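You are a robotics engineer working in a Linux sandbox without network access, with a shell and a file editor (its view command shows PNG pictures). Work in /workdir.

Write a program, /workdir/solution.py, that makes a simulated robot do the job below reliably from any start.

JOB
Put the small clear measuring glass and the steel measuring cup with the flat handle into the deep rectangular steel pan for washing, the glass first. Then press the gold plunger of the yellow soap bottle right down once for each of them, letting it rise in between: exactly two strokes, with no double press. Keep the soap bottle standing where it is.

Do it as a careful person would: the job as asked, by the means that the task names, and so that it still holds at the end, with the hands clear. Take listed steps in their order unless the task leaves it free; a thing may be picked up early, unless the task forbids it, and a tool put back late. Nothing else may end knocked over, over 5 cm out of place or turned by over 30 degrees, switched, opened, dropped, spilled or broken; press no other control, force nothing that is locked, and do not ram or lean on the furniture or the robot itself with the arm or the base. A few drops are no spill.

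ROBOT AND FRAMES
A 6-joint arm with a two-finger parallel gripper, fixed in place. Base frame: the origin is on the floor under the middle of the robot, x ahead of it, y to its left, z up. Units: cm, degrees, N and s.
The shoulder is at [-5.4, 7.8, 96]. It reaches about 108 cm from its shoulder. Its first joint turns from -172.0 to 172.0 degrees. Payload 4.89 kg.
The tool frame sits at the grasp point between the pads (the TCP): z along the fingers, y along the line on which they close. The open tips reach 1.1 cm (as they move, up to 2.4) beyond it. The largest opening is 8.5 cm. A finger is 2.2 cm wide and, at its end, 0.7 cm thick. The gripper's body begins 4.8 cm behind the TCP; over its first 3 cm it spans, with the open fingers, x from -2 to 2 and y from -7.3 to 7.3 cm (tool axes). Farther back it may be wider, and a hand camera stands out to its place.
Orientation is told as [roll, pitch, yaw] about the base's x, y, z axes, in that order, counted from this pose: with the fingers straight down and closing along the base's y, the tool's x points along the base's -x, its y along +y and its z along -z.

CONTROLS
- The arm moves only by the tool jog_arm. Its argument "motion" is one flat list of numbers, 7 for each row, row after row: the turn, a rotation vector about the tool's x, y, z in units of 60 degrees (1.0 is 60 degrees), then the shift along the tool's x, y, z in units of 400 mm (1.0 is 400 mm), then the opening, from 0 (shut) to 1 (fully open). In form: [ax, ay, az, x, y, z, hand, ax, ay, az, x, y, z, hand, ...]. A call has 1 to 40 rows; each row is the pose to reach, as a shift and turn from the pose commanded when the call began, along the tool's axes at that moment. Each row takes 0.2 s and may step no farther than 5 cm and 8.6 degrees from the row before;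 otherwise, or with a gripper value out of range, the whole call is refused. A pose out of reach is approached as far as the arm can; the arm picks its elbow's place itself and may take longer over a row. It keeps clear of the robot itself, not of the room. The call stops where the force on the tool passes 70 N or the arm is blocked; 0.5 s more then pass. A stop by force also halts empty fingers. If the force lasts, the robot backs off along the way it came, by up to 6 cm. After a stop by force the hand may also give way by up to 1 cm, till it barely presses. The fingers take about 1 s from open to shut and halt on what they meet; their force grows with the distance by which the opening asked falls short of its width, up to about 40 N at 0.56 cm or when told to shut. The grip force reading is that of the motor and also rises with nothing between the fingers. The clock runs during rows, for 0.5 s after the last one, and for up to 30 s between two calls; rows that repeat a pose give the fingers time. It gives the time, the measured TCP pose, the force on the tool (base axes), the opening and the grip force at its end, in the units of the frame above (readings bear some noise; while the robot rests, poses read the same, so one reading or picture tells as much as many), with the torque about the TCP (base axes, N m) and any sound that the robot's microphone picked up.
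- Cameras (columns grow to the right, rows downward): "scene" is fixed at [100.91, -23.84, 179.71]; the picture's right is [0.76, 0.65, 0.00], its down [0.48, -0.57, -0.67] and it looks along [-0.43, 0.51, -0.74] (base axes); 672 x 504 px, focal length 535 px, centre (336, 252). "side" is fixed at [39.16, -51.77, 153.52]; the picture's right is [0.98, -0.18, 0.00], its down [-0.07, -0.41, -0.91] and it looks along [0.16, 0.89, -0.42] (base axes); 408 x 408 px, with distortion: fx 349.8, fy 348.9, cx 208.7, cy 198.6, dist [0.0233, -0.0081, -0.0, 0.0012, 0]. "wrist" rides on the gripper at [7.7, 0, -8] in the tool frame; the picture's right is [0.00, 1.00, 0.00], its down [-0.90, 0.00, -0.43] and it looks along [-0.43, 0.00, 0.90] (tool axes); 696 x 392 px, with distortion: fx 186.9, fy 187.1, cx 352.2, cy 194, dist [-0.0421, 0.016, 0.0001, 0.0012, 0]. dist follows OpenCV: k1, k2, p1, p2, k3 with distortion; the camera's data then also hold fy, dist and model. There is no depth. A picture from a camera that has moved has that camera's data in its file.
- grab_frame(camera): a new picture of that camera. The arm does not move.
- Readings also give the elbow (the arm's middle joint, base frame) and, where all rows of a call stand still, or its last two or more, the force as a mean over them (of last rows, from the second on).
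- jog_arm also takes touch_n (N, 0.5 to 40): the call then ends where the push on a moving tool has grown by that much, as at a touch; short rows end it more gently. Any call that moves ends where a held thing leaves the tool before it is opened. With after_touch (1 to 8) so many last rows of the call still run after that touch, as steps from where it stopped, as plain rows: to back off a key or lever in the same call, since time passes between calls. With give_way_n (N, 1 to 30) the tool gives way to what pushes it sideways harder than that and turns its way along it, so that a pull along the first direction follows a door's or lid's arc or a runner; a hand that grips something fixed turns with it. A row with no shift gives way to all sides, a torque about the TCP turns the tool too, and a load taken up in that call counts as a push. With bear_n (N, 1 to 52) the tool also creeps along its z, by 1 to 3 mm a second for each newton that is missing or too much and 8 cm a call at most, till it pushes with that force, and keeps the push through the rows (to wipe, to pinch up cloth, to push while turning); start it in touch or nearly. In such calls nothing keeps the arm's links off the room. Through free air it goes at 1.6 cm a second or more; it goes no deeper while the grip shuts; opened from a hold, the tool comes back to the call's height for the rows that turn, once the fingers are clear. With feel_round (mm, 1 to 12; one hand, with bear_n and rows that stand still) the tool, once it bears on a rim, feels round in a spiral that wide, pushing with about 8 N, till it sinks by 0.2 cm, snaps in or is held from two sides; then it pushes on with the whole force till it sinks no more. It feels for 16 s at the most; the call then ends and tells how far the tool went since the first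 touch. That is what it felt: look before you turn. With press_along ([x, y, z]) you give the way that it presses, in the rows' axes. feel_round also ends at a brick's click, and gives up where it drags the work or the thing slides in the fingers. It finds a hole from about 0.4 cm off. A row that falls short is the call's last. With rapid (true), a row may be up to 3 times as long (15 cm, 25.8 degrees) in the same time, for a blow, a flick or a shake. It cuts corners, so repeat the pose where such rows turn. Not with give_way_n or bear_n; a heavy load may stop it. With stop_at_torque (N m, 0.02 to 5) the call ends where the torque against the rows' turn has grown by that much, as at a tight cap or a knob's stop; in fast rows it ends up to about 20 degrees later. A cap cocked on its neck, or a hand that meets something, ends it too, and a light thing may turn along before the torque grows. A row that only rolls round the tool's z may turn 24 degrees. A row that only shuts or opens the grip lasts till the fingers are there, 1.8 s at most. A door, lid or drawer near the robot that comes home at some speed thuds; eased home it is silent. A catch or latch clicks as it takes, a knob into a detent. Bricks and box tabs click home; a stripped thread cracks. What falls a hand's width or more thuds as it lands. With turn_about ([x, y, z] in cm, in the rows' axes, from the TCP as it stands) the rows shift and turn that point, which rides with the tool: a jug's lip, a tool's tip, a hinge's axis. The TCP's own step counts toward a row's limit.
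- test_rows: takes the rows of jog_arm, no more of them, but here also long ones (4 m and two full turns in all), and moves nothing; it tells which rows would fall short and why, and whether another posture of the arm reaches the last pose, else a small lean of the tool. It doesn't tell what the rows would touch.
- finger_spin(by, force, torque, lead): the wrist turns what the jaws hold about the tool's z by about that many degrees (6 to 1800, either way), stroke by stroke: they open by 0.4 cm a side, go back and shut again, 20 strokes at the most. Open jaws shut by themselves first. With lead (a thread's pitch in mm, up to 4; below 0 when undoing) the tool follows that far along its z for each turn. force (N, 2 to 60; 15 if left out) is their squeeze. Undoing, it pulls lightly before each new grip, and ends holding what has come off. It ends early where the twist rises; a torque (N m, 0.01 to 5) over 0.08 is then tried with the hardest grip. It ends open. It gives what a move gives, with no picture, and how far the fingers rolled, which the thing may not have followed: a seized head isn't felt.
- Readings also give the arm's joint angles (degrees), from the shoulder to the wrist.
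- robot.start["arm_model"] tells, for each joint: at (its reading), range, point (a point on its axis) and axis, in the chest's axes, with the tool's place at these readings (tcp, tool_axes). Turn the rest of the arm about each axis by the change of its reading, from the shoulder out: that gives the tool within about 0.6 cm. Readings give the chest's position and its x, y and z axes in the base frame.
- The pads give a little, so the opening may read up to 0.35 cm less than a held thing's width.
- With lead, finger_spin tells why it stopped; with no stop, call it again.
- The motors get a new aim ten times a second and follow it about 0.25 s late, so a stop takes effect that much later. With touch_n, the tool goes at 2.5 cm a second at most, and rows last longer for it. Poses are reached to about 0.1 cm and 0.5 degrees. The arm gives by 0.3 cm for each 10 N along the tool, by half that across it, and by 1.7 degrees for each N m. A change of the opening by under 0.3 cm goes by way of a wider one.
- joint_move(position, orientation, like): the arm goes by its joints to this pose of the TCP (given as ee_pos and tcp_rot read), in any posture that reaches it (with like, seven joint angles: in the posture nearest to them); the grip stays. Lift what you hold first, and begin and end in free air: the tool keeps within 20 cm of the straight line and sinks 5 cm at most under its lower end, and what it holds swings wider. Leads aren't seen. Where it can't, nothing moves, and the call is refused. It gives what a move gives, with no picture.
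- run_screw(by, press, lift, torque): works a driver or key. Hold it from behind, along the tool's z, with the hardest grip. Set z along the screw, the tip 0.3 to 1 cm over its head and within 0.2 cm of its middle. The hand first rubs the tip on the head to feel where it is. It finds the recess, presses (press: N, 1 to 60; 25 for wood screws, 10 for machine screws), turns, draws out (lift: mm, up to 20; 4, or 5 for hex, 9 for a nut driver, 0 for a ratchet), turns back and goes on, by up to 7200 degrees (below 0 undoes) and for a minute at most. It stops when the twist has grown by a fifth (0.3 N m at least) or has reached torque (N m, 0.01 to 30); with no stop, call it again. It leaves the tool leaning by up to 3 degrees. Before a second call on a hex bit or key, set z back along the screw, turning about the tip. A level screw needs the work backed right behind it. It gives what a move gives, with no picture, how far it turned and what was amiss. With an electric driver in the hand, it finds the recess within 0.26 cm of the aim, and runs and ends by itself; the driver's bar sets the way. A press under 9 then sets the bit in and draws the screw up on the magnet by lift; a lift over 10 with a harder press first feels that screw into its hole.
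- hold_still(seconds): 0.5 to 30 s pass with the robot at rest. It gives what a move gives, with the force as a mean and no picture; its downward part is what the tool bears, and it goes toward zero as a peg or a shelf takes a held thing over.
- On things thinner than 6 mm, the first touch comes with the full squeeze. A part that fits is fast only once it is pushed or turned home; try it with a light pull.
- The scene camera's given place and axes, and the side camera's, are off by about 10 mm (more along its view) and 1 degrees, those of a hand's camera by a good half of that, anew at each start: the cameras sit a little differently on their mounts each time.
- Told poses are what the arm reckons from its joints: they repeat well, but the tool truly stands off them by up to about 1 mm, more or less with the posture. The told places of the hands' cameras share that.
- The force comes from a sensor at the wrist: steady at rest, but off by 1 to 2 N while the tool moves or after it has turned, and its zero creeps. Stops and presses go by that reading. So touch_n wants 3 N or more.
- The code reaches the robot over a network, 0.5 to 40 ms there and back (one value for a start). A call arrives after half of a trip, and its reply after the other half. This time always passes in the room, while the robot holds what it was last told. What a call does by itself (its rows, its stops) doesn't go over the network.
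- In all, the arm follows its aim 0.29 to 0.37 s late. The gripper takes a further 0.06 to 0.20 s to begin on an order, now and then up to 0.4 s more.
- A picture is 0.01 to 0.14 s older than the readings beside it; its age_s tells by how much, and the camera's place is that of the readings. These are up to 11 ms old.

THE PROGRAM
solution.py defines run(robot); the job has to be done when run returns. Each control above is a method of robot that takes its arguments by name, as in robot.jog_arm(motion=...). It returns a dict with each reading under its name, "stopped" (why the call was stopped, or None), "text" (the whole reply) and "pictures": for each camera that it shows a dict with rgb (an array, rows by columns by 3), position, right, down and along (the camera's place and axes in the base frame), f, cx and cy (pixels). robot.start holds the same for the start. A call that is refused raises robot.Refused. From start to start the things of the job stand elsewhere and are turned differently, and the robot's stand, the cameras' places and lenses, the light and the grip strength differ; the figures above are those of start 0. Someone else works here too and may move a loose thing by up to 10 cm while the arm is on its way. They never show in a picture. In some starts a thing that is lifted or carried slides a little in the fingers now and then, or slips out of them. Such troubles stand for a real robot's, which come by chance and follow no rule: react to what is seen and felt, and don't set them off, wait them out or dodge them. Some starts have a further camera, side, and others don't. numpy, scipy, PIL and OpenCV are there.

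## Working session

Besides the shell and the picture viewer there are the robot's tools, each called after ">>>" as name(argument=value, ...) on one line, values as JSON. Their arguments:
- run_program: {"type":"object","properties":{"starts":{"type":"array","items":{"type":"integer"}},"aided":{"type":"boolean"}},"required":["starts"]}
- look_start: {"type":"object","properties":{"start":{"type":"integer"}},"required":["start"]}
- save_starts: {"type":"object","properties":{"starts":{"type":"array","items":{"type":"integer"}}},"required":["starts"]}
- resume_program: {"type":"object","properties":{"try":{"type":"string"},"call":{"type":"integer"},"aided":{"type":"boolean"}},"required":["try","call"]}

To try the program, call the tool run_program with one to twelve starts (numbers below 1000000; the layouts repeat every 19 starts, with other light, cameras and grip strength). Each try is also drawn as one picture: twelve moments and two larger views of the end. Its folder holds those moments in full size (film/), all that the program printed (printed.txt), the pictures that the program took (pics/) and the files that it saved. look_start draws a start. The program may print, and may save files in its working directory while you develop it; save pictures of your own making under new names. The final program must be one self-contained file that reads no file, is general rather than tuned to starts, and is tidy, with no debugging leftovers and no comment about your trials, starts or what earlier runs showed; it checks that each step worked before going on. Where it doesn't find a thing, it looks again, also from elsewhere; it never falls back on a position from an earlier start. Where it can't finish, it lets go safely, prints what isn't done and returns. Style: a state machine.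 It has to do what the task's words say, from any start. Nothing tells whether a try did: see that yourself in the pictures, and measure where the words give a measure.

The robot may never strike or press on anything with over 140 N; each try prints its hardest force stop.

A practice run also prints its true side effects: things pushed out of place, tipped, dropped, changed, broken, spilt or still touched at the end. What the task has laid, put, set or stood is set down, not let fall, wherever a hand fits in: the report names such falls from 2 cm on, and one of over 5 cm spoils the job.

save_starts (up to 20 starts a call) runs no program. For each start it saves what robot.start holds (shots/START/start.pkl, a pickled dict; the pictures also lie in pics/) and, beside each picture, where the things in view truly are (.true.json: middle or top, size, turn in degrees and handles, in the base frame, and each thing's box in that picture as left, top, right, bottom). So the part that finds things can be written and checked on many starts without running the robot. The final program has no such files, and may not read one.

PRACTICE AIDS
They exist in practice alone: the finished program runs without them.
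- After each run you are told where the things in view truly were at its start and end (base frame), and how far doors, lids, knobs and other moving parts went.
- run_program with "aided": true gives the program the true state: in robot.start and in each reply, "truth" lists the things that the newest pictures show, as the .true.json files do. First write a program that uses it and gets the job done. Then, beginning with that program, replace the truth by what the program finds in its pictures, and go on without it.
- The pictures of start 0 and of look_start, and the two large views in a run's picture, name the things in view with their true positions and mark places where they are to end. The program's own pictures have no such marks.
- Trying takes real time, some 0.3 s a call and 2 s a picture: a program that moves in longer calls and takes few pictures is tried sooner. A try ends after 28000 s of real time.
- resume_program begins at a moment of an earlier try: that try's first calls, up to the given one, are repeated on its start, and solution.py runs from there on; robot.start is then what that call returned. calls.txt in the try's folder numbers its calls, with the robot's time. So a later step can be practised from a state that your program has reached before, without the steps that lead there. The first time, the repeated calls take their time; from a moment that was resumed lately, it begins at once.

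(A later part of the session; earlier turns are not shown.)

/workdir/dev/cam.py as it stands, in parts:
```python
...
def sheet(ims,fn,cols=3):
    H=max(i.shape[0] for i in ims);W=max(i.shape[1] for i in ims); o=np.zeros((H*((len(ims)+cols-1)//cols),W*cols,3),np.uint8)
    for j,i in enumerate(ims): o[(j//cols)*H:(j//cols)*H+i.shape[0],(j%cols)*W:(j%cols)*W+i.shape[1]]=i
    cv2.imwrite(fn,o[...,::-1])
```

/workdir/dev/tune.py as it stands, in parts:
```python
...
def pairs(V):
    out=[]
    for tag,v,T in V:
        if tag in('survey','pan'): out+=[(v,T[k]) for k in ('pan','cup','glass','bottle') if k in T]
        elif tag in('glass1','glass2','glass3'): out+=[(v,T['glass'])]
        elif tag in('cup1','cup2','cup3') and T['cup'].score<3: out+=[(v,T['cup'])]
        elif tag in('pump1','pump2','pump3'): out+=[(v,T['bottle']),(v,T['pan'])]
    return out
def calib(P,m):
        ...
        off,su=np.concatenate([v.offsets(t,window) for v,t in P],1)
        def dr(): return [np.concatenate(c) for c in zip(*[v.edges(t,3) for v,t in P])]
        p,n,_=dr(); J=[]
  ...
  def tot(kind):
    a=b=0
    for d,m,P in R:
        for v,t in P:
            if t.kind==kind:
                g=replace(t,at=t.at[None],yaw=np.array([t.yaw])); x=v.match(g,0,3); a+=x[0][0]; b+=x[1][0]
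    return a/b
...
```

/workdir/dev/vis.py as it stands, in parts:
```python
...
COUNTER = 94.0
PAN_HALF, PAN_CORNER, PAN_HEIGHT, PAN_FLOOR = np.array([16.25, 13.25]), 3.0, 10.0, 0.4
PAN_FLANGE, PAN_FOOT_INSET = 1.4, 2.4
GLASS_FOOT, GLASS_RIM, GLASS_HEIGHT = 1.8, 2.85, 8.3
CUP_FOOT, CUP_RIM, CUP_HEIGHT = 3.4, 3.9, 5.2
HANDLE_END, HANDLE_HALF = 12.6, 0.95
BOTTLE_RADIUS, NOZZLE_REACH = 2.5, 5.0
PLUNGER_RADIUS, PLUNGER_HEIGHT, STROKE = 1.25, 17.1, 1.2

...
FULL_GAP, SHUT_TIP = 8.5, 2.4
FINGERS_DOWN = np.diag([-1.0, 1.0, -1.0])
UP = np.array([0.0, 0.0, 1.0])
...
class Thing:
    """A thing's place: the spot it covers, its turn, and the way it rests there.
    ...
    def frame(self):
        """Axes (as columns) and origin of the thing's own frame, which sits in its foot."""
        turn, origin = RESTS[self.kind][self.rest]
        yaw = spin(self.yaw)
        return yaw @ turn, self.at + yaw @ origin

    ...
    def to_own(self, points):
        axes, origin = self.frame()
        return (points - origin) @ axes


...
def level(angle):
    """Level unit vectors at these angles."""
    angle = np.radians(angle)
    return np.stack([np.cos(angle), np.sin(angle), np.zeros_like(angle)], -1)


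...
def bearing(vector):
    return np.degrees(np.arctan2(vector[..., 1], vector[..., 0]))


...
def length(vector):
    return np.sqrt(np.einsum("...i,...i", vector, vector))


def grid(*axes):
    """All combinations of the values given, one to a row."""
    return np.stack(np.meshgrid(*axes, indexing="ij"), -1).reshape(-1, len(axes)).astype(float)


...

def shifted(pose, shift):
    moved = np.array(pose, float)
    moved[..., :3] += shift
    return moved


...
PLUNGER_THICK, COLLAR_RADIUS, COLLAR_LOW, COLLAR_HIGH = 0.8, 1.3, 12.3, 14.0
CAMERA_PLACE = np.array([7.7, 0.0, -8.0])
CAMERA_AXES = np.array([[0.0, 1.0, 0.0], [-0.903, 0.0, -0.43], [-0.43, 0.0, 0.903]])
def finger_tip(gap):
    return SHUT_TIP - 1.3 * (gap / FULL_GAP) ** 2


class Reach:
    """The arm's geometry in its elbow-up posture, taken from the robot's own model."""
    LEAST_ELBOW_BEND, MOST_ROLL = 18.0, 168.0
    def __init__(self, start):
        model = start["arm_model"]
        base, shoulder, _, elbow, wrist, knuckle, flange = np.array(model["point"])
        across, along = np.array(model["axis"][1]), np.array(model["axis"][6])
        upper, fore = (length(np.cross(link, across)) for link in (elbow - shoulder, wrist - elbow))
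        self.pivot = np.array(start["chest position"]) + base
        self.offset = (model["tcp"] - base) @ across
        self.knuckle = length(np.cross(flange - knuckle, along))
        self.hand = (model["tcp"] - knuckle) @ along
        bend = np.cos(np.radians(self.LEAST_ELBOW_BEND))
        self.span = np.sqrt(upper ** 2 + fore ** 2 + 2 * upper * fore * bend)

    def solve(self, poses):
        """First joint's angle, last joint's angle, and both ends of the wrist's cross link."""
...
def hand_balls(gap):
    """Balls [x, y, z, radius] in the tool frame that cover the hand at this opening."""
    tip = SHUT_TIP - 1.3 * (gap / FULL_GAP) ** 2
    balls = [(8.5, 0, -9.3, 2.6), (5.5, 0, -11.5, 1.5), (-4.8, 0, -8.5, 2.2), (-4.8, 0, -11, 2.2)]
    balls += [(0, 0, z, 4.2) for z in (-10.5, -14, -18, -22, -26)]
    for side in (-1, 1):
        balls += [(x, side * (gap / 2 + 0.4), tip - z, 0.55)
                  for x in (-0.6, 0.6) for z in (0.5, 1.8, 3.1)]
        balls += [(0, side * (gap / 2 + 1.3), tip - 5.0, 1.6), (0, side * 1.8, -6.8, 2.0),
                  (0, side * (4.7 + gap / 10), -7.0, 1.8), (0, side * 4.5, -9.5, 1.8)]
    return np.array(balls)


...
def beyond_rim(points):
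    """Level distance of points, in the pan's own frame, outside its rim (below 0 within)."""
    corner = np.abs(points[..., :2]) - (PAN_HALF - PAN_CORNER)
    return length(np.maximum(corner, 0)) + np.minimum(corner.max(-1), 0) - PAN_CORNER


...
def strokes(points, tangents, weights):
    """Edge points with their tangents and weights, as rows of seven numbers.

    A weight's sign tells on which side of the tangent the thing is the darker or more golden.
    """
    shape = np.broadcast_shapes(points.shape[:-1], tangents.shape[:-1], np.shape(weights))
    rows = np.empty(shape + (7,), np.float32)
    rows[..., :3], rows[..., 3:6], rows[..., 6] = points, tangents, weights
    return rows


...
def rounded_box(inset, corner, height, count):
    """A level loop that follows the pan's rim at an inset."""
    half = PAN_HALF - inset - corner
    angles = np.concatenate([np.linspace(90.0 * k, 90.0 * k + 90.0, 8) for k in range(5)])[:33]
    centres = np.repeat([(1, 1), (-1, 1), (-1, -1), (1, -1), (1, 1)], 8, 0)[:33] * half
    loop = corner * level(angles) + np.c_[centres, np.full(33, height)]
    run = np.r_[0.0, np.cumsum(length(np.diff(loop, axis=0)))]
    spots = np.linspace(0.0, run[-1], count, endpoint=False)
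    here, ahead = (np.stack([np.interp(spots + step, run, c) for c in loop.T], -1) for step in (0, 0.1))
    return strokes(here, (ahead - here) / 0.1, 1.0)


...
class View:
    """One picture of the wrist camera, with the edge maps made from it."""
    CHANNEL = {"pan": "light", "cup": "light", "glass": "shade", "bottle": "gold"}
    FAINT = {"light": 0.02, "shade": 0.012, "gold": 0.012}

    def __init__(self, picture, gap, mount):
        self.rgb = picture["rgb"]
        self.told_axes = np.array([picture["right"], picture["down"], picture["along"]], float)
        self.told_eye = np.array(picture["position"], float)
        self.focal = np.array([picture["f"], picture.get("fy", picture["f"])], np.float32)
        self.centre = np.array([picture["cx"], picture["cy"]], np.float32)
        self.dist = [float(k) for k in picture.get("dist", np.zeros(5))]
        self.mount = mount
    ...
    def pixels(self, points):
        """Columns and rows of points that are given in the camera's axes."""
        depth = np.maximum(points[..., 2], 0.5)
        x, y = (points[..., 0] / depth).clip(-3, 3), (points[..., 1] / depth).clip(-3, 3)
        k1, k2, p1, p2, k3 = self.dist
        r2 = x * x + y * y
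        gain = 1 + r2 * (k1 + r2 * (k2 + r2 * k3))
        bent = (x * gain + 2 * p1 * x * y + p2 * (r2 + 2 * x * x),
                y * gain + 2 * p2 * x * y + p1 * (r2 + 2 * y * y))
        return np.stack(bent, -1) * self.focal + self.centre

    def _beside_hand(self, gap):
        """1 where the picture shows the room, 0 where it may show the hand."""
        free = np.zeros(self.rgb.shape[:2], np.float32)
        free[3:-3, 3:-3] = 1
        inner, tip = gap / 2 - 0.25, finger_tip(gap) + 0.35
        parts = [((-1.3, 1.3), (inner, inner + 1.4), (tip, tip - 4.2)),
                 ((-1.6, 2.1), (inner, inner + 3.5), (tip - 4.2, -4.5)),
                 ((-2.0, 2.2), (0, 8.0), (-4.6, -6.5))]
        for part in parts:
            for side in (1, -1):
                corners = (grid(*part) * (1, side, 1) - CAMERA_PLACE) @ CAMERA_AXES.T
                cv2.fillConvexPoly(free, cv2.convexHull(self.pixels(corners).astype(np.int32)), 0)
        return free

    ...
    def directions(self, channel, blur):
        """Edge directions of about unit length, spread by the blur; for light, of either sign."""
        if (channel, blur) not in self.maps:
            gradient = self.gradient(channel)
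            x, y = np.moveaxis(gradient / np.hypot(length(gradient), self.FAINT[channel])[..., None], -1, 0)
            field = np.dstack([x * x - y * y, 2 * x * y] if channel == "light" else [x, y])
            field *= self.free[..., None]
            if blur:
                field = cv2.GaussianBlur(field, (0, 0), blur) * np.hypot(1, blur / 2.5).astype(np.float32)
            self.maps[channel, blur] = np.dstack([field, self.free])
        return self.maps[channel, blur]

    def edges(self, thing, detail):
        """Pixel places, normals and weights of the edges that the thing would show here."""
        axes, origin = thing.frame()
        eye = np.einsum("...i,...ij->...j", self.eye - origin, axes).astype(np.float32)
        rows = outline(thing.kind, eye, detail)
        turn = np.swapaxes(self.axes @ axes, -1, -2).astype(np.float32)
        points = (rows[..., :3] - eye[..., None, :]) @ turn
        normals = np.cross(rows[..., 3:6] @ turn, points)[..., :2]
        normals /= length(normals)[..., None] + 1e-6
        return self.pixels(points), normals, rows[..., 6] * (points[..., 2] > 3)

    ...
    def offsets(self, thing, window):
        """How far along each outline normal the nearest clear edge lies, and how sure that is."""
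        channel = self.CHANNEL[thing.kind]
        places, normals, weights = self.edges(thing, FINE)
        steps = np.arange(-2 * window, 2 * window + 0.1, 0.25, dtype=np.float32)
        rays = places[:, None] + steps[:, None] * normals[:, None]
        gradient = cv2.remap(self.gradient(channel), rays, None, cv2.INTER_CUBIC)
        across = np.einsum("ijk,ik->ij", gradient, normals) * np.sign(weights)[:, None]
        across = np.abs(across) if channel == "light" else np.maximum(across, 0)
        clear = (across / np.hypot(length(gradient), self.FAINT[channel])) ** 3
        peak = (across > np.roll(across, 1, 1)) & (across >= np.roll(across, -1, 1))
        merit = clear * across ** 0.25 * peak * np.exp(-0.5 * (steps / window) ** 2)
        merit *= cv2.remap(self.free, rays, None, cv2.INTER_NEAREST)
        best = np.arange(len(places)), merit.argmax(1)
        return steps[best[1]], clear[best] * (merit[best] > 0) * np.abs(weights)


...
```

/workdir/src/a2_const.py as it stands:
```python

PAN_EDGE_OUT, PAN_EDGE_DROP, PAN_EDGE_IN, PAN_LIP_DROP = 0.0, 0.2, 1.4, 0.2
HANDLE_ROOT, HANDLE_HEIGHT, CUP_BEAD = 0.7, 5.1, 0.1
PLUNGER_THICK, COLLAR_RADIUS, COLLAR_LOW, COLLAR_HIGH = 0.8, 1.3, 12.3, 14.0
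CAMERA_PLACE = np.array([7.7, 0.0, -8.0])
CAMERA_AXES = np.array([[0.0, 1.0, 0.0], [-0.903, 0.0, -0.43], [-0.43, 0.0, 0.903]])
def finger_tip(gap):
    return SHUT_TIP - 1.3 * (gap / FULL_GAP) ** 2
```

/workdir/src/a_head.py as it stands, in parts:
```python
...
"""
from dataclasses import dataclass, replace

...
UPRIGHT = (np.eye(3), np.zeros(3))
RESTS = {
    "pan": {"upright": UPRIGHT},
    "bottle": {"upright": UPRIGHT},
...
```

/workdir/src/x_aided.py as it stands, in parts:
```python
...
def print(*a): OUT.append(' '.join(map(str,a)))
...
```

```bash
cd /workdir && python3 - <<'EOF'
import re
h=open('src/a_head.py').read()
h=h.replace('''PAN_HALF, PAN_CORNER, PAN_HEIGHT, PAN_FLOOR = np.array([16.25, 13.25]), 3.0, 10.0, 0.4''','''PAN_HALF, PAN_CORNER, PAN_HEIGHT, PAN_FLOOR = np.array([16.25, 13.25]), 3.3, 10.0, 0.4''')
h=h.replace('CUP_FOOT, CUP_RIM, CUP_HEIGHT = 3.4, 3.9, 5.2\nHANDLE_END, HANDLE_HALF = 12.6, 0.95','CUP_FOOT, CUP_RIM, CUP_HEIGHT = 3.4, 3.95, 5.2\nHANDLE_END, HANDLE_HALF = 12.6, 1.05')
h=h.replace('PLUNGER_RADIUS, PLUNGER_HEIGHT, STROKE = 1.25, 17.1, 1.2','PLUNGER_RADIUS, PLUNGER_HEIGHT, STROKE = 1.28, 17.1, 1.2')
h=h.replace('''FINGERS_DOWN =''','''CAMERA_PLACE = np.array([7.7, 0.0, -8.0])
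CAMERA_AXES = np.array([[0.0, 1.0, 0.0], [-0.903, 0.0, -0.43], [-0.43, 0.0, 0.903]])
FINGERS_DOWN =''')
h=h.replace('''def shifted(''','''def finger_tip(gap):
    """How far the finger tips reach beyond the grasp point."""
    return SHUT_TIP - 1.3 * (gap / FULL_GAP) ** 2


def shifted(''')
open('src/a_head.py','w').write(h)
c=open('src/c_plan.py').read()
c=c.replace('tip = SHUT_TIP - 1.3 * (gap / FULL_GAP) ** 2','tip = finger_tip(gap)')
open('src/c_plan.py','w').write(c)
EOF
rm src/a2_const.py
cat > dev/mk.sh <<'EOF'
cd /workdir; cat src/a_head.py src/b_arm.py src/c_plan.py src/d_outline.py src/e_sight.py > dev/vis.py
EOF
cat > src/d_outline.py <<'EOF'


def strokes(points, tangents, weights):
    """Edge points with their tangents and weights, as rows of seven numbers.

    A weight's sign tells on which side of the tangent the thing lies.
    """
    shape = np.broadcast_shapes(points.shape[:-1], tangents.shape[:-1], np.shape(weights))
    rows = np.empty(shape + (7,), np.float32)
    rows[..., :3], rows[..., 3:6], rows[..., 6] = points, tangents, weights
    return rows


def joined(*parts):
    lead = np.broadcast_shapes(*(part.shape[:-2] for part in parts))
    return np.concatenate([np.broadcast_to(part, lead + part.shape[-2:]) for part in parts], -2)


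def weighted(part, positive, negative=None):
    """The strokes with their weights scaled; the negative ones apart, if that is asked."""
    scale = np.where(part[..., 6] > 0, positive, positive if negative is None else negative)
    return strokes(part[..., :3], part[..., 3:6], part[..., 6] * scale)


def cone_outline(eye, low, high, count):
    """Top circle, bottom circle and both sides of a cone whose ends are (radius, height).

    On the circles the weights are 1 along the silhouette, -1 within it and 0 where hidden.
    """
    slope = (high[0] - low[0]) / (high[1] - low[1])
    above = eye[..., 2:] - low[1]
    limit = (low[0] + slope * above) / (length(eye[..., :2])[..., None] + 1e-6)
    toward = bearing(eye)[..., None]
    angles = np.linspace(0.0, 360.0, count, endpoint=False)
    facing = np.where(np.cos(np.radians(angles - toward)) > limit, 1.0, -1.0)
    top = strokes(high[0] * level(angles) + high[1] * UP, level(angles + 90), -facing)
    bottom = strokes(low[0] * level(angles) + low[1] * UP, level(angles + 90),
                     np.where(above > 0, np.maximum(facing, 0), 1.0))
    side = np.repeat([1.0, -1.0], count // 4)
    heights = np.tile(np.linspace(low[1], high[1], count // 4 + 2)[1:-1], 2)[:, None]
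    outward = level(toward + side * np.degrees(np.arccos(limit.clip(-1, 1))))
    sides = strokes((low[0] + slope * (heights - low[1])) * outward + heights * UP,
                    slope * outward + UP, side * (np.abs(limit) < 1))
    return top, bottom[..., ::2, :], sides


def rim_loop(inset, corner, count):
    """A level loop that follows the pan's rim at an inset."""
    angles = np.concatenate([np.linspace(90.0 * k, 90.0 * k + 90.0, 8) for k in range(5)])[:33]
    centres = np.repeat([(1, 1), (-1, 1), (-1, -1), (1, -1), (1, 1)], 8, 0)[:33]
    loop = corner * level(angles) + np.c_[centres * (PAN_HALF - inset - corner),
                                          np.full(33, PAN_HEIGHT - 0.2)]
    run = np.r_[0.0, np.cumsum(length(np.diff(loop, axis=0)))]
    spots = np.linspace(0.0, run[-1], count, endpoint=False)
    here, ahead = (np.stack([np.interp(spots + step, run, column) for column in loop.T], -1)
                   for step in (0.0, 0.1))
    return strokes(here, (ahead - here) / 0.1, 1.0)


def pan_outline(eye, detail):
    return {"light": joined(rim_loop(0.0, PAN_CORNER, 20 * detail),
                            rim_loop(PAN_FLANGE, PAN_CORNER - 0.9, 28 * detail))}


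def bottle_outline(eye, detail):
    """The gold parts: the plunger's head and the collar under it."""
    head = (PLUNGER_RADIUS, PLUNGER_HEIGHT - 0.8), (PLUNGER_RADIUS, PLUNGER_HEIGHT)
    top, bottom, sides = cone_outline(eye, *head, 12 * detail)
    collar = cone_outline(eye, (1.42, 12.3), (1.42, 14.0), 8 * detail)[2]
    return {"gold": joined(weighted(top, 1.0, 0.0), weighted(joined(bottom, sides, collar), 0.5))}


def glass_outline(eye, detail):
    """The glass darkens and tints what lies behind it, but its flanks may shine."""
    top, bottom, sides = cone_outline(eye, (GLASS_FOOT, 0), (GLASS_RIM - 0.03, GLASS_HEIGHT), 20 * detail)
    return {"light": joined(weighted(top, 0.3, 0.6), weighted(bottom, 0.6), sides),
            "shade": weighted(top, 1.0, 0.0),
            "green": joined(weighted(top, 0.7, 0.0), weighted(sides, 0.7))}


def cup_outline(eye, detail):
    top, bottom, sides = cone_outline(eye, (CUP_FOOT, 0), (CUP_RIM, CUP_HEIGHT - 0.2), 20 * detail)
    along = np.linspace(0.08, 1.0, 5 * detail)
    x = CUP_RIM + along * (HANDLE_END - HANDLE_HALF - CUP_RIM)
    half, z = HANDLE_HALF - 0.2 * (1 - along), np.full(len(along), CUP_HEIGHT - 0.3)
    flanks = [strokes(np.c_[x, side * half, z], level(0.0), 1.0) for side in (1, -1)]
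    angles = np.array([-50.0, 0.0, 50.0])
    end = strokes(HANDLE_HALF * level(angles) + (x[-1], 0.0, z[-1]), level(angles + 90), 1.0)
    return {"light": joined(top, weighted(joined(bottom, sides), 0.4), *flanks, end)}


OUTLINES = {"pan": pan_outline, "bottle": bottle_outline, "glass": glass_outline, "cup": cup_outline}
EOF
cat > src/e_sight.py <<'EOF'


class View:
    """One picture of the wrist camera, with the edge maps made from it.

    All views share the mount: the camera's shift and turn from its told place.
    """
    FINE = 3
    GRAIN = {"light": (1.0, 0.016), "shade": (1.0, 0.012), "green": (1.5, 0.001), "gold": (1.0, 0.012)}

    def __init__(self, picture, gap, mount):
        self.rgb = picture["rgb"]
        self.told_axes = np.array([picture["right"], picture["down"], picture["along"]], float)
        self.told_eye = np.array(picture["position"], float)
        self.focal = np.array([picture["f"], picture.get("fy", picture["f"])], np.float32)
        self.centre = np.array([picture["cx"], picture["cy"]], np.float32)
        self.dist = [float(k) for k in picture.get("dist", np.zeros(5))]
        self.mount = mount
        self.free = self._beside_hand(gap)
        self.maps = {}

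    @property
    def axes(self):
        return Rotation.from_rotvec(self.mount[3:], degrees=True).as_matrix() @ self.told_axes

    @property
    def eye(self):
        return self.told_eye + self.mount[:3] @ self.told_axes

    def pixels(self, points):
        """Columns and rows of points that are given in the camera's axes."""
        depth = np.maximum(points[..., 2], 0.5)
        x, y = (points[..., 0] / depth).clip(-3, 3), (points[..., 1] / depth).clip(-3, 3)
        k1, k2, p1, p2, k3 = self.dist
        r2 = x * x + y * y
        gain = 1 + r2 * (k1 + r2 * (k2 + r2 * k3))
        bent = (x * gain + 2 * p1 * x * y + p2 * (r2 + 2 * x * x),
                y * gain + 2 * p2 * x * y + p1 * (r2 + 2 * y * y))
        return np.stack(bent, -1) * self.focal + self.centre

    def _beside_hand(self, gap):
        """1 where the picture shows the room, 0 where it may show the hand."""
        free = np.zeros(self.rgb.shape[:2], np.float32)
        free[3:-3, 3:-3] = 1
        inner, tip = gap / 2 - 0.25, finger_tip(gap) + 0.35
        parts = [((-1.3, 1.3), (inner, inner + 1.4), (tip, tip - 4.2)),
                 ((-1.6, 2.1), (inner, inner + 3.5), (tip - 4.2, -4.5)),
                 ((-2.0, 2.2), (0, 8.0), (-4.6, -6.5))]
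        for part in parts:
            for side in (1, -1):
                corners = (grid(*part) * (1, side, 1) - CAMERA_PLACE) @ CAMERA_AXES.T
                cv2.fillConvexPoly(free, cv2.convexHull(self.pixels(corners).astype(np.int32)), 0)
        return free

    def gradient(self, channel):
        if channel not in self.maps:
            red, green, blue = np.moveaxis(self.rgb.astype(np.float32), -1, 0)
            total = red + green + blue + 30
            if channel == "gold":
                image = (np.minimum(red, 1.4 * green) - blue) / (total + 30)
            elif channel == "green":
                image = (green - red) / total
            else:
                image = -np.log(total)
            image = cv2.GaussianBlur(image, (0, 0), self.GRAIN[channel][0])
            self.maps[channel] = np.dstack([cv2.Sobel(image, cv2.CV_32F, *order, scale=1 / 8)
                                            for order in ((1, 0), (0, 1))])
        return self.maps[channel]

    def directions(self, channel, blur):
        """Edge directions of about unit length, spread by the blur; for light, of either sign."""
        gradient = self.gradient(channel)
        x, y = np.moveaxis(gradient, -1, 0) / np.hypot(length(gradient), self.GRAIN[channel][1])
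        field = np.dstack([x * x - y * y, 2 * x * y] if channel == "light" else [x, y])
        field *= self.free[..., None]
        if blur:
            field = cv2.GaussianBlur(field, (0, 0), blur) * float(np.hypot(1, blur / 2.5))
        return np.dstack([field, self.free])

    def edges(self, thing, detail=FINE):
        """Channel, pixel places, normals and weights of the edges that the thing would show."""
        axes, origin = thing.frame()
        eye = np.einsum("...i,...ij->...j", self.eye - origin, axes).astype(np.float32)
        turn = np.swapaxes(self.axes @ axes, -1, -2).astype(np.float32)
        for channel, rows in OUTLINES[thing.kind](eye, detail).items():
            points = (rows[..., :3] - eye[..., None, :]) @ turn
            normals = np.cross(rows[..., 3:6] @ turn, points)[..., :2]
            normals /= length(normals)[..., None] + 1e-6
            yield channel, self.pixels(points), normals, rows[..., 6] * (points[..., 2] > 3)

    def match(self, guesses, slack):
        """For many guesses: agreement of picture and outline, weight in view, and whole weight."""
        blur = 0.5 * slack * self.focal[0] / np.percentile(length(guesses.at - self.eye), 30)
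        sums, fields = np.zeros((3, len(guesses.at))), {}
        for first in range(0, len(guesses.at), 3000):
            some = slice(first, first + 3000)
            batch = replace(guesses, at=guesses.at[some], yaw=guesses.yaw[some])
            for channel, places, normals, weights in self.edges(batch, 1 if slack > 0.5 else self.FINE):
                if channel not in fields:
                    fields[channel] = self.directions(channel, blur)
                seen = cv2.remap(fields[channel], places, None, cv2.INTER_LINEAR)
                x, y = np.moveaxis(normals, -1, 0)
                if channel == "light":
                    x, y, weights = x * x - y * y, 2 * x * y, np.abs(weights)
                sums[0, some] += np.sum((seen[..., 0] * x + seen[..., 1] * y) * weights, -1)
                sums[1, some] += np.sum(seen[..., 2] * np.abs(weights), -1)
                sums[2, some] += np.sum(np.abs(weights), -1)
        return sums

    def offsets(self, thing, window):
        """How far along each outline normal the nearest clear edge lies, and how sure that is."""
        steps = np.arange(-2 * window, 2 * window + 0.1, 0.25, dtype=np.float32)
        found = []
        for channel, places, normals, weights in self.edges(thing):
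            rays = places[:, None] + steps[:, None] * normals[:, None]
            gradient = cv2.remap(self.gradient(channel), rays, None, cv2.INTER_CUBIC)
            across = np.einsum("ijk,ik->ij", gradient, normals) * np.sign(weights)[:, None]
            across = np.abs(across) if channel == "light" else np.maximum(across, 0)
            clear = (across / np.hypot(length(gradient), self.GRAIN[channel][1])) ** 3
            peak = (across > np.roll(across, 1, 1)) & (across >= np.roll(across, -1, 1))
            merit = clear * across ** 0.25 * peak * np.exp(-0.5 * (steps / window) ** 2)
            merit *= cv2.remap(self.free, rays, None, cv2.INTER_NEAREST)
            best = np.arange(len(places)), merit.argmax(1)
            found.append((steps[best[1]], clear[best] * (merit[best] > 0) * np.abs(weights)))
        return np.concatenate(found, 1)


def scores(guesses, views, slack=0.0):
    """How well each guess fits the views, from about 0 to 1; slack forgives so many cm."""
    agreement, seen, whole = sum(view.match(guesses, slack) for view in views)
    return agreement / np.maximum(seen, whole * max(0.3, 0.7 / len(views)) + 1e-6)


def scored(thing, views):
    guess = replace(thing, at=thing.at[None], yaw=np.array([thing.yaw]))
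    return replace(thing, score=float(scores(guess, views)[0]))


def fit(things, views, mount=None):
    """Slide the things' outlines onto the pictured edges; if given, adjust the mount too."""
    own = 3 * len(things)
    state = np.r_[np.zeros(own), [] if mount is None else mount]
    spread = np.r_[np.tile([3.0, 3.0, 15.0], len(things)), 0.5, 0.5, 1.0, 0.5, 0.5, 0.5][:len(state)]

    def placed(values):
        if mount is not None:
            mount[:] = values[own:]
        return [replace(thing, at=thing.at + (x, y, 0), yaw=thing.yaw + turn)
                for thing, (x, y, turn) in zip(things, values[:own].reshape(-1, 3))]

    def drawn(values):
        parts = [part[1:3] for thing in placed(values) for view in views for part in view.edges(thing)]
        return np.concatenate(parts, 1)

    for window in (3.0, 2.0, 1.5, 1.5) if mount is None else (5.0, 4.0, 3.0, 2.0, 2.0, 1.5, 1.5):
        found = [view.offsets(thing, window) for thing in placed(state) for view in views]
        offsets, sureness = np.concatenate(found, 1)
        places, normals = drawn(state)
        slopes = np.stack([np.sum((drawn(state + 0.02 * unit)[0] - places) * normals, 1) / 0.02
                           for unit in np.eye(len(state))], 1)
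        step = np.zeros(len(state))
        for _ in range(4):
            weights = 0.2 * sureness / (1 + ((offsets - slopes @ step) / (0.6 * window)) ** 2)
            step = np.linalg.solve(slopes.T @ (slopes * weights[:, None]) + np.diag(spread ** -2.0),
                                   slopes.T @ (weights * offsets) - state / spread ** 2)
        state = state + step
    return [scored(thing, views) for thing in placed(state)]


def leaders(places, values, count, cell):
    """Indices of the best guesses, one to a cell of that size in x, y and yaw."""
    order = np.argsort(-values)[:40 * count]
    first = np.unique(np.round(places[order] / cell), axis=0, return_index=True)[1]
    return order[np.sort(first)[:count]]


def search(kind, rest, spots, views, count=1):
    """The best places for a thing near the spots, found from coarse to fine; the best first."""
    if kind == "bottle" or (kind, rest) == ("glass", "upright"):
        yaws, turns = [0.0], [0]
    else:
        yaws, turns = np.arange(0.0, 180.0, 6.0) if kind == "pan" else np.arange(0.0, 360.0, 12.0), [-1, 0, 1]
    places = np.c_[np.repeat(spots, len(yaws), 0), np.tile(yaws, len(spots))]
    step = np.array([SPOT_STEP, SPOT_STEP, 1.0, max(np.ptp(yaws[:2]), 1.0)])
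    for keep in (400, 80, 20, 0):
        values = scores(Thing(kind, places[:, :3], places[:, 3], rest), views, step[0] if keep else 0.0)
        if keep:
            places = places[leaders(places, values, keep, step * max(1, 200 / keep))]
            step = step / 2
            places = (places[:, None] + step * grid([-1, 0, 1], [-1, 0, 1], [0], turns)).reshape(-1, 4)
    best = []
    for place in places[np.argsort(-values)]:
        if len(best) < count + 1 and all(length(place[:3] - other.at) > 2.0 for other in best):
            best.append(Thing(kind, place[:3], place[3], rest))
    return sorted((fit([thing], views)[0] for thing in best), key=lambda thing: -thing.score)[:count]


SPOT_STEP = 1.2
def spots_round(centre, radius):
    offsets = grid(*[np.arange(-radius, radius + 0.1, SPOT_STEP)] * 2, [0])
    return centre + offsets[length(offsets) <= radius]
EOF
sh dev/mk.sh
python3 - <<'EOF'
s=open('/workdir/dev/data.py').read()
s=s.replace("E=[v.edges(t,3) for t in things]","E=[e[1:] for t in things for e in v.edges(t,3)]")
open('/workdir/dev/data.py','w').write(s)
s=open('/workdir/dev/tune.py').read()
s=s.replace("[v.edges(t,3) for v,t in P]","[e[1:] for v,t in P for e in v.edges(t,3)]").replace("v.match(g,0,3)","v.match(g,0)")
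open('/workdir/dev/tune.py','w').write(s)
EOF
cat > dev/t4.py <<'EOF'
from data import *
import time
np.set_printoptions(suppress=True,precision=2)
piv=np.array([6.,0,COUNTER])
allsp=spots_round(piv,115); r=length(allsp-piv); az=bearing(allsp-piv); allsp=allsp[(r>42)&(az>-35)&(az<80)]
print(len(allsp))
def show(L,t): return ' '.join(f"{x.score:.2f}"+(f"*{length((x.at-t.at)[:2]):.2f}" if length((x.at-t.at)[:2])<1.5 else '') for x in L)
for d in sorted(glob.glob('runs/00[45]_*'))[int(sys.argv[1])::2]:
    m,V=load(d); sv=[v for t,v,T in V if t=='survey']; pv=[v for t,v,T in V if t=='pan']; T=V[6][2]
    t0=time.time(); o=[d[5:]]
    b=search('bottle','upright',allsp+PAN_FLOOR*UP,sv,2); o+=['bottle',show(b,T['bottle']),f'{time.time()-t0:.1f}s']
    p=search('pan','upright',spots_round(np.r_[b[0].at[:2],COUNTER],16),sv,2); o+=['pan',show(p,T['pan']),f'{time.time()-t0:.1f}s']
    fit([p[0],b[0]],sv+pv,m); o+=[m]
    for k in('glass','cup'):
        sp=allsp[beyond_rim(p[0].to_own(allsp))>0]
        g=search(k,'upright',sp,sv,3); o+=[k,show(g,T[k]),f'{time.time()-t0:.1f}s']
    print(*o,flush=True)
EOF
(python3 dev/t4.py 0 > /tmp/o0 2>&1 & python3 dev/t4.py 1 > /tmp/o1 2>&1; wait; cat /tmp/o0 /tmp/o1)
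```

```text
7985
004_start0 bottle 0.77*0.63 0.49 0.8s pan 0.74*0.55 0.42 2.1s [-0.03 -0.55 -0.51  0.31 -0.02  0.33] glass 0.61*0.23 0.37 0.35 4.7s cup 0.58*0.40 0.48 0.47 11.8s
004_start7 bottle 0.73*0.51 0.47 0.6s pan 0.74*0.56 0.62 1.6s [-0.06  0.33 -0.1   0.14  0.5   0.3 ] glass 0.51*0.23 0.33 0.28 3.9s cup 0.53*0.16 0.48 0.45 12.4s
005_start21 bottle 0.75*0.11 0.44 0.8s pan 0.65*0.38 0.42 1.9s [-0.07  0.05 -0.71 -0.11  0.37  0.05] glass 0.70*0.11 0.37 0.29 4.6s cup 0.66*0.12 0.61 0.47 12.7s
005_start23 bottle 0.83*0.41 0.50 0.7s pan 0.75*0.41 0.58*1.10 2.1s [ 0.   -0.24  0.15  0.19 -0.42 -0.02] glass 0.42 0.40*0.31 0.36 5.0s cup 0.67*0.19 0.53 0.47 13.0s
005_start25 bottle 0.87*0.52 0.49 0.7s pan 0.78*0.48 0.58 1.7s [ 0.47 -0.48 -0.3   0.13  0.27  0.05] glass 0.60*0.12 0.40 0.37 4.4s cup 0.61*0.11 0.51 0.48 13.2s
005_start27 bottle 0.82*0.56 0.50 0.6s pan 0.68*0.28 0.50 1.7s [ 0.31 -0.06  0.45  0.12 -0.38  0.11] glass 0.40 0.38*0.15 0.38 4.2s cup 0.66*0.15 0.54 0.51 11.2s
005_start29 bottle 0.79*1.06 0.48 0.7s pan 0.70*0.77 0.46 2.1s [-0.13 -0.63 -0.45 -0.18  0.47 -0.35] glass 0.64*0.35 0.34 0.33 4.6s cup 0.54*0.31 0.45 0.42 13.0s
7985
004_start3 bottle 0.72*1.08 0.46 0.8s pan 0.69*1.00 0.51 2.1s [ 0.07 -0.16 -0.01  0.17  0.2  -0.73] glass 0.45*1.20 0.32 0.31 4.9s cup 0.62*0.94 0.52 0.51 11.9s
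005_start20 bottle 0.47 0.42 0.6s pan 0.28 0.28 1.6s [-0.17 -0.07 -0.31  0.3  -0.21  0.01] glass 0.45*0.86 0.40 0.35 3.9s cup 0.52 0.51 0.48 13.2s
005_start22 bottle 0.79*1.01 0.62 0.7s pan 0.67*0.72 0.51 2.0s [ 0.4  -0.03  0.28  0.53 -0.31 -0.14] glass 0.47*0.29 0.33 0.29 4.7s cup 0.66*0.16 0.57 0.51 13.1s
005_start24 bottle 0.82*0.74 0.53 0.8s pan 0.72*0.71 0.44 1.9s [ 0.16  0.27  0.33  0.34  0.22 -0.31] glass 0.36*0.32 0.34 0.28 4.7s cup 0.63*0.15 0.57 0.48 13.0s
005_start26 bottle 0.59 0.59 0.7s pan 0.31 0.24 2.0s [-0.05  0.02  0.17 -0.    0.02  0.07] glass 0.35 0.33*0.55 0.32 4.7s cup 0.53 0.42 13.6s
005_start28 bottle 0.79*0.47 0.44 0.6s pan 0.72*0.59 0.58 1.8s [-0.26  0.24  0.33  0.04  0.2   0.18] glass 0.60*0.10 0.35 0.28 4.6s cup 0.68*0.10 0.58 0.44 13.8s
```

```bash
cd /workdir && cat > dev/t5.py <<'EOF'
from data import *
from tune import pairs,calib
ims=[]
for d in ['runs/005_start20','runs/004_start3','runs/005_start26','runs/005_start29']:
    m,V=load(d); calib(pairs(V),m); v=V[1][1]
    R=Rotation.from_rotvec(m[3:],degrees=True).as_matrix()
    for side,box in((-1,(225,190,345,310)),(1,(360,190,480,310))):
        im=v.rgb[box[1]:box[3],box[0]:box[2]]; k=3.2
        im=cv2.resize((255*(im/255.)**.6).astype(np.uint8),None,fx=k,fy=k,interpolation=cv2.INTER_CUBIC)
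        P=grid([1.1,-1.1],[4.25,4.95],[1.1,-2.65])*(1,side,1)
        uv=v.pixels((((P-CAMERA_PLACE)@CAMERA_AXES.T)-m[:3])@R.T)
        for q in uv: cv2.circle(im,tuple(np.round((q-box[:2]+.5)*k-.5).astype(int).tolist()),2,(255,0,0),-1)
        ims.append(im)
sheet(ims,'pics/a.png',4)
EOF
python3 dev/t5.py; python3 -c "
import pickle,numpy as np
from scipy.spatial.transform import Rotation as R
for s in (0,3,7):
  d=pickle.load(open(f'/workdir/shots/{s}/start.pkl','rb')); p=d['pictures']['wrist']; A=R.from_euler('xyz',d['tcp_rot'],degrees=True).as_matrix()@np.diag([-1,1,-1.])
  print((np.array(p['position'])-d['ee_pos'])@A,(np.array([p['right'],p['down'],p['along']])@A).round(4).tolist(),d['finger_gap'],p['f'],p['rgb'].shape)
"
```

```text
[ 7.69 -0.13 -7.91] [[-0.0003, 1.0, -0.0007], [-0.9028, -0.0005, -0.4301], [-0.4301, 0.0005, 0.9028]] 8.51 186.9 (392, 696, 3)
[ 7.78625796  0.03638636 -7.92360165] [[-0.0003, 1.0, 0.0007], [-0.9024, -0.0, -0.4309], [-0.4309, -0.0006, 0.9024]] 8.51 186.9 (392, 696, 3)
[ 7.62997093 -0.02331684 -7.94      ] [[-0.0004, 1.0, 0.0001], [-0.9028, -0.0003, -0.4299], [-0.4299, -0.0002, 0.9028]] 8.51 186.9 (392, 696, 3)
```

View /workdir/pics/a.png

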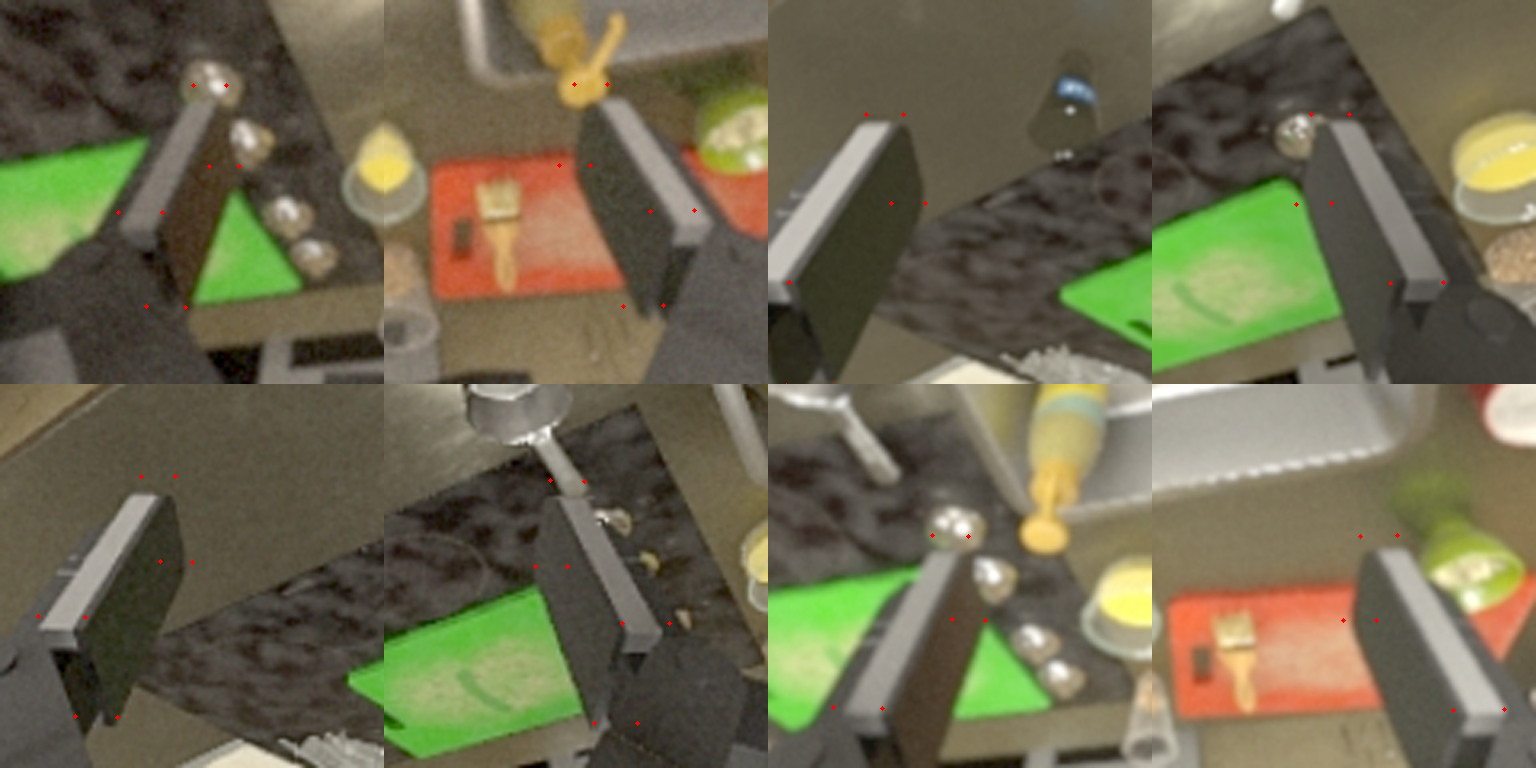

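```bash
cd /workdir && python3 - <<'EOF'
s=open('src/d_outline.py').read()
s=s.replace('''OUTLINES = {"pan": pan_outline, "bottle": bottle_outline, "glass": glass_outline, "cup": cup_outline}''','''def pads_outline(eye, detail):
    """The pale edge faces of the open fingers' pads, in the tool frame."""
    corners = np.array([(PX, PY0, PZ0), (PX, PY1, PZ0), (PX, PY1, PZ1), (PX, PY0, PZ1)])
    parts = []
    for start, end, count in zip(corners, np.roll(corners, -1, 0), (3, 6, 3, 6)):
        points = np.linspace(start, end, count * detail + 2)[1:-1]
        parts += [strokes(points * (1, side, 1), (end - start) * (1, side, 1), -side) for side in (1, -1)]
    return {"shade": joined(*parts)}

PX, PY0, PY1, PZ0, PZ1 = 1.1, 4.3, 4.95, -2.7, 1.0

OUTLINES = {"pan": pan_outline, "bottle": bottle_outline, "glass": glass_outline, "cup": cup_outline,
            "pads": pads_outline}''')
open('src/d_outline.py','w').write(s)
s=open('src/a_head.py').read()
s=s.replace('''    "pan": {"upright": UPRIGHT},''','''    "pads": {"upright": UPRIGHT},
    "pan": {"upright": UPRIGHT},''').replace('[7.7, 0.0, -8.0]','[7.7, 0.0, -7.92]')
open('src/a_head.py','w').write(s)
s=open('src/e_sight.py').read()
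s=s.replace('''def leaders(''','''def mount_from_pads(views):
    """The camera's shift on its mount, from where the open pads show in all the views."""
    view = copy(views[0])
    view.rgb, view.maps = np.mean([each.rgb for each in views], 0), {}
    view.told_eye, view.told_axes, view.mount = CAMERA_PLACE, CAMERA_AXES, np.zeros(6)
    view.free = np.ones_like(view.free)
    best = np.zeros(3)
    for step, count in ((0.2, 13), (0.08, 4), (0.02, 4)):
        shifts = best + step * grid(*[np.arange(-count, count + 1)] * 3)
        values = scores(Thing("pads", -shifts @ CAMERA_AXES, np.zeros(len(shifts))), [view], step)
        best = shifts[values.argmax()]
    return best, values.max()


def leaders(''')
open('src/e_sight.py','w').write(s)
s=open('src/a_head.py').read()
s=s.replace('from dataclasses','from copy import copy\nfrom dataclasses')
open('src/a_head.py','w').write(s)
EOF
sh dev/mk.sh
cat > dev/t6.py <<'EOF'
from data import *
from tune import pairs,calib
import time
np.set_printoptions(suppress=True,precision=2)
D=[]
for d in sorted(glob.glob('runs/00[45]_*')):
    m,V=load(d); t0=time.time(); b,s=mount_from_pads([v for t,v,T in V if t=='survey']); t1=time.time()-t0
    m[:3]=b; P=pairs(V); calib(P,m); calib(P,m)
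    # effective shift at the pad distance
    R=Rotation.from_rotvec(m[3:],degrees=True).as_matrix(); q=(np.array([1.1,0,-.8])-CAMERA_PLACE)@CAMERA_AXES.T
    eff=q-R@(q-m[:3]); D.append(b-eff)
    print(d[5:],b,round(s,2),m,b-eff,round(t1,1))
print(np.mean(D,0),np.std(D,0))
EOF
python3 dev/t6.py
```

```text
004_start0 [-0.08 -0.48 -0.48] 0.92 [-0.02 -0.62 -0.44  0.48 -0.24  0.39] [-0.12  0.06 -0.01] 0.2
004_start3 [0.76 0.24 0.  ] 0.94 [ 0.82  0.08  0.02  0.55 -0.16 -0.02] [-0.08  0.07  0.01] 0.2
004_start7 [-0.12  0.22  0.16] 0.89 [-0.08  0.07 -0.19  0.52  0.43  0.21] [0.02 0.06 0.37] 0.2
005_start20 [-0.46  0.38 -1.12] 0.89 [-0.33  0.51 -1.7   0.1   0.01 -0.11] [-0.13 -0.15  0.59] 0.3
005_start21 [-0.26  0.1  -0.44] 0.94 [-0.17  0.17 -0.63 -0.21  0.25  0.12] [-0.05 -0.04  0.18] 0.3
005_start22 [0.42 0.16 0.36] 0.92 [ 0.47  0.15  0.39  0.37 -0.46  0.08] [-0.13 -0.05 -0.02] 0.3
005_start23 [ 0.02 -0.14  0.1 ] 0.93 [-0.05 -0.22  0.13  0.05 -0.65  0.08] [-0.03  0.07 -0.03] 0.3
005_start24 [0.1  0.18 0.48] 0.88 [ 0.14  0.14  0.31  0.48  0.12 -0.33] [-0.   -0.04  0.19] 0.3
005_start25 [ 0.24 -0.4  -0.26] 0.94 [ 0.26 -0.53 -0.23  0.28  0.07  0.05] [-0.01  0.08 -0.01] 0.4
005_start26 [ 0.54  0.22 -0.72] 0.89 [ 0.46  0.45 -0.91 -0.09  0.11  0.48] [ 0.08 -0.22  0.19] 0.3
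005_start27 [ 0.28 -0.02  0.7 ] 0.9 [ 0.19  0.03  0.51 -0.1  -0.54 -0.  ] [ 0.01 -0.03  0.18] 0.3
005_start28 [-0.34  0.12  0.54] 0.91 [-0.35  0.25  0.4  -0.02  0.08  0.17] [ 0.01 -0.13  0.13] 0.3
005_start29 [-0.26 -0.74 -0.3 ] 0.91 [-0.11 -0.59 -0.4  -0.07  0.49 -0.11] [-0.06 -0.14  0.1 ] 0.3
[-0.04 -0.03  0.14] [0.06 0.1  0.17]
```

```bash
cd /workdir && cat > dev/t7.py <<'EOF'
from data import *
from tune import pairs,calib
from scipy.optimize import minimize
np.set_printoptions(suppress=True,precision=2)
D=[]
for d in sorted(glob.glob('runs/00[45]_*')):
    m,V=load(d); sv=[v for t,v,T in V if t=='survey']; b,s=mount_from_pads(sv)
    m[:3]=b; P=pairs(V); calib(P,m); calib(P,m)
    R=Rotation.from_rotvec(m[3:],degrees=True).as_matrix(); q=(np.array([1.1,0,-.8])-CAMERA_PLACE)@CAMERA_AXES.T
    D.append((sv,q-R@(q-m[:3])))
for g in [(1.1,4.3,4.95,-2.7,1.0),(1.1,4.35,4.95,-2.7,1.0),(1.1,4.35,5.0,-2.7,1.0),(1.1,4.4,5.0,-2.7,1.0),(1.1,4.35,5.0,-2.7,.9),(1.1,4.35,5.0,-2.8,.9),(1.1,4.35,5.0,-2.8,1.0),(1.1,4.35,5.0,-2.6,1.),(1.1,4.3,5.0,-2.7,1.),(1.1,4.4,5.05,-2.8,1.)]:
    S.PX,S.PY0,S.PY1,S.PZ0,S.PZ1=g; r=[mount_from_pads(sv) for sv,e in D]; E=np.array([a[0]-e for a,(sv,e) in zip(r,D)])
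    print(g,np.mean([a[1] for a in r]).round(3),E.mean(0),E.std(0))
EOF
python3 dev/t7.py
```

```text
(1.1, 4.3, 4.95, -2.7, 1.0) 0.912 [-0.04 -0.03  0.14] [0.06 0.1  0.17]
(1.1, 4.35, 4.95, -2.7, 1.0) 0.925 [-0.04 -0.04  0.09] [0.06 0.1  0.16]
(1.1, 4.35, 5.0, -2.7, 1.0) 0.918 [-0.04 -0.05  0.04] [0.06 0.1  0.15]
(1.1, 4.4, 5.0, -2.7, 1.0) 0.931 [-0.05 -0.06 -0.01] [0.07 0.1  0.14]
(1.1, 4.35, 5.0, -2.7, 0.9) 0.931 [-0.04 -0.01 -0.01] [0.07 0.09 0.14]
(1.1, 4.35, 5.0, -2.8, 0.9) 0.918 [-0.04 -0.01 -0.05] [0.06 0.1  0.15]
(1.1, 4.35, 5.0, -2.8, 1.0) 0.904 [-0.03 -0.06  0.03] [0.07 0.08 0.17]
(1.1, 4.35, 5.0, -2.6, 1.0) 0.932 [-0.04 -0.04  0.07] [0.07 0.09 0.14]
(1.1, 4.3, 5.0, -2.7, 1.0) 0.903 [-0.04 -0.05  0.09] [0.07 0.1  0.15]
(1.1, 4.4, 5.05, -2.8, 1.0) 0.912 [-0.04 -0.08 -0.11] [0.06 0.1  0.17]
```

```bash
cd /workdir && python3 - <<'EOF'
s=open('src/d_outline.py').read()
s=s.replace("np.array([(PX, PY0, PZ0), (PX, PY1, PZ0), (PX, PY1, PZ1), (PX, PY0, PZ1)])","np.array([(1.1, 4.4, -2.65), (1.1, 5.0, -2.65), (1.1, 5.0, 0.95), (1.1, 4.4, 0.95)])").replace("PX, PY0, PY1, PZ0, PZ1 = 1.1, 4.3, 4.95, -2.7, 1.0\n","")
open('src/d_outline.py','w').write(s)
s=open('src/e_sight.py').read()
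s=s.replace("    return best, values.max()\n","    return np.r_[best, 0.0, 0.0, 0.0]\n")
s=s.replace('''def fit(things, views, mount=None):
    """Slide the things' outlines onto the pictured edges; if given, adjust the mount too."""
    own = 3 * len(things)
    state = np.r_[np.zeros(own), [] if mount is None else mount]
    spread = np.r_[np.tile([3.0, 3.0, 15.0], len(things)), 0.5, 0.5, 1.0, 0.5, 0.5, 0.5][:len(state)]
''','''def fit(things, views, mount=None):
    """Slide the things' outlines onto the pictured edges; if given, adjust the mount too."""
    own = 3 * len(things)
    state = prior = np.r_[np.zeros(own), [] if mount is None else mount]
    spread = np.r_[np.tile([3.0, 3.0, 15.0], len(things)), 0.12, 0.15, 0.2, 0.5, 0.5, 0.5][:len(state)]
''').replace("- state / spread ** 2)","- (state - prior) / spread ** 2)").replace("(5.0, 4.0, 3.0, 2.0, 2.0, 1.5, 1.5)","(4.0, 3.0, 2.0, 2.0, 1.5, 1.5)")
open('src/e_sight.py','w').write(s)
s=open('dev/t4.py').read()
s=s.replace("t0=time.time(); o=[d[5:]]","t0=time.time(); o=[d[5:]]; m[:]=mount_from_pads(sv)").replace("else '')","else f'({length((x.at-t.at)[:2]):.0f})')")
open('dev/t4.py','w').write(s)
EOF
sh dev/mk.sh; (python3 dev/t4.py 0 > /tmp/o0 2>&1 & python3 dev/t4.py 1 > /tmp/o1 2>&1; wait; cat /tmp/o0 /tmp/o1)
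```

```text
7985
004_start0 bottle 0.83*0.44 0.48(92) 1.0s pan 0.79*0.26 0.44(4) 2.4s [-0.05 -0.57 -0.51  0.36 -0.04  0.32] glass 0.61*0.22 0.37(103) 0.34(102) 5.3s cup 0.58*0.40 0.48(85) 0.47(55) 14.0s
004_start7 bottle 0.77*0.17 0.47(17) 0.9s pan 0.78*0.38 0.63(2) 2.0s [-0.1   0.3  -0.11  0.21  0.45  0.29] glass 0.51*0.24 0.33(65) 0.28(95) 4.5s cup 0.53*0.15 0.49(36) 0.44(57) 13.6s
005_start21 bottle 0.88*0.04 0.53(50) 1.0s pan 0.77*0.18 0.50(4) 2.2s [-0.14  0.05 -0.7  -0.11  0.26  0.06] glass 0.70*0.09 0.37(107) 0.30(49) 4.9s cup 0.66*0.11 0.54(60) 0.48(88) 14.1s
005_start23 bottle 0.87*0.46 0.50(85) 1.1s pan 0.76*0.46 0.59*1.01 2.4s [-0.01 -0.21  0.16  0.14 -0.44 -0.02] glass 0.42(109) 0.40*0.29 0.36(109) 5.3s cup 0.67*0.19 0.53(75) 0.48(81) 14.9s
005_start25 bottle 0.87*0.11 0.50(30) 0.8s pan 0.76*0.16 0.58(4) 1.8s [ 0.4  -0.5  -0.3   0.18  0.17  0.05] glass 0.61*0.11 0.40(111) 0.37(112) 4.2s cup 0.61*0.09 0.48(54) 0.47(52) 11.6s
005_start27 bottle 0.87*0.30 0.57(55) 0.9s pan 0.75*0.33 0.57(5) 1.9s [ 0.32 -0.03  0.46  0.06 -0.37  0.12] glass 0.40(105) 0.38*0.15 0.38(105) 4.6s cup 0.66*0.15 0.53(82) 0.51(60) 13.9s
005_start29 bottle 0.86*0.16 0.47(23) 0.9s pan 0.73*0.47 0.42(4) 2.1s [-0.18 -0.71 -0.48 -0.06  0.43 -0.36] glass 0.63*0.34 0.33(108) 0.33(73) 4.6s cup 0.54*0.29 0.46(71) 0.45(56) 13.9s
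7985
004_start3 bottle 0.83*0.36 0.46(90) 1.0s pan 0.73*0.18 0.50(5) 2.3s [ 0.83  0.09  0.01  0.53 -0.09 -0.1 ] glass 0.47*0.24 0.32(106) 0.31(61) 4.8s cup 0.62*0.23 0.52(83) 0.49(56) 14.2s
005_start20 bottle 0.76*0.16 0.47(45) 1.1s pan 0.69*0.36 0.39(4) 2.2s [-0.37  0.45 -1.78  0.2  -0.06 -0.16] glass 0.64*0.06 0.37(75) 0.33(80) 4.6s cup 0.65*0.07 0.51(91) 0.49(58) 14.5s
005_start22 bottle 0.84*0.59 0.62(90) 1.2s pan 0.71*0.36 0.52(5) 2.5s [ 0.41  0.03  0.29  0.42 -0.3  -0.12] glass 0.47*0.28 0.33(106) 0.28(25) 4.9s cup 0.66*0.16 0.58(83) 0.51(56) 14.0s
005_start24 bottle 0.85*0.33 0.54(91) 1.1s pan 0.75*0.34 0.44(3) 2.3s [ 0.14  0.27  0.33  0.34  0.17 -0.32] glass 0.38(90) 0.36*0.31 0.28(18) 5.1s cup 0.63*0.19 0.57(57) 0.48(57) 13.9s
005_start26 bottle 0.81*0.36 0.61(88) 0.8s pan 0.75*0.42 0.54(2) 1.7s [ 0.62  0.3  -1.01  0.18 -0.05  0.62] glass 0.58*0.28 0.32(96) 0.32(64) 4.0s cup 0.61*0.35 0.48(58) 0.44(54) 11.4s
005_start28 bottle 0.82*0.01 0.46(101) 0.8s pan 0.78*0.09 0.45(2) 1.8s [-0.3   0.21  0.34  0.07  0.15  0.18] glass 0.60*0.11 0.35(70) 0.31(26) 4.5s cup 0.68*0.09 0.58(53) 13.5s
```

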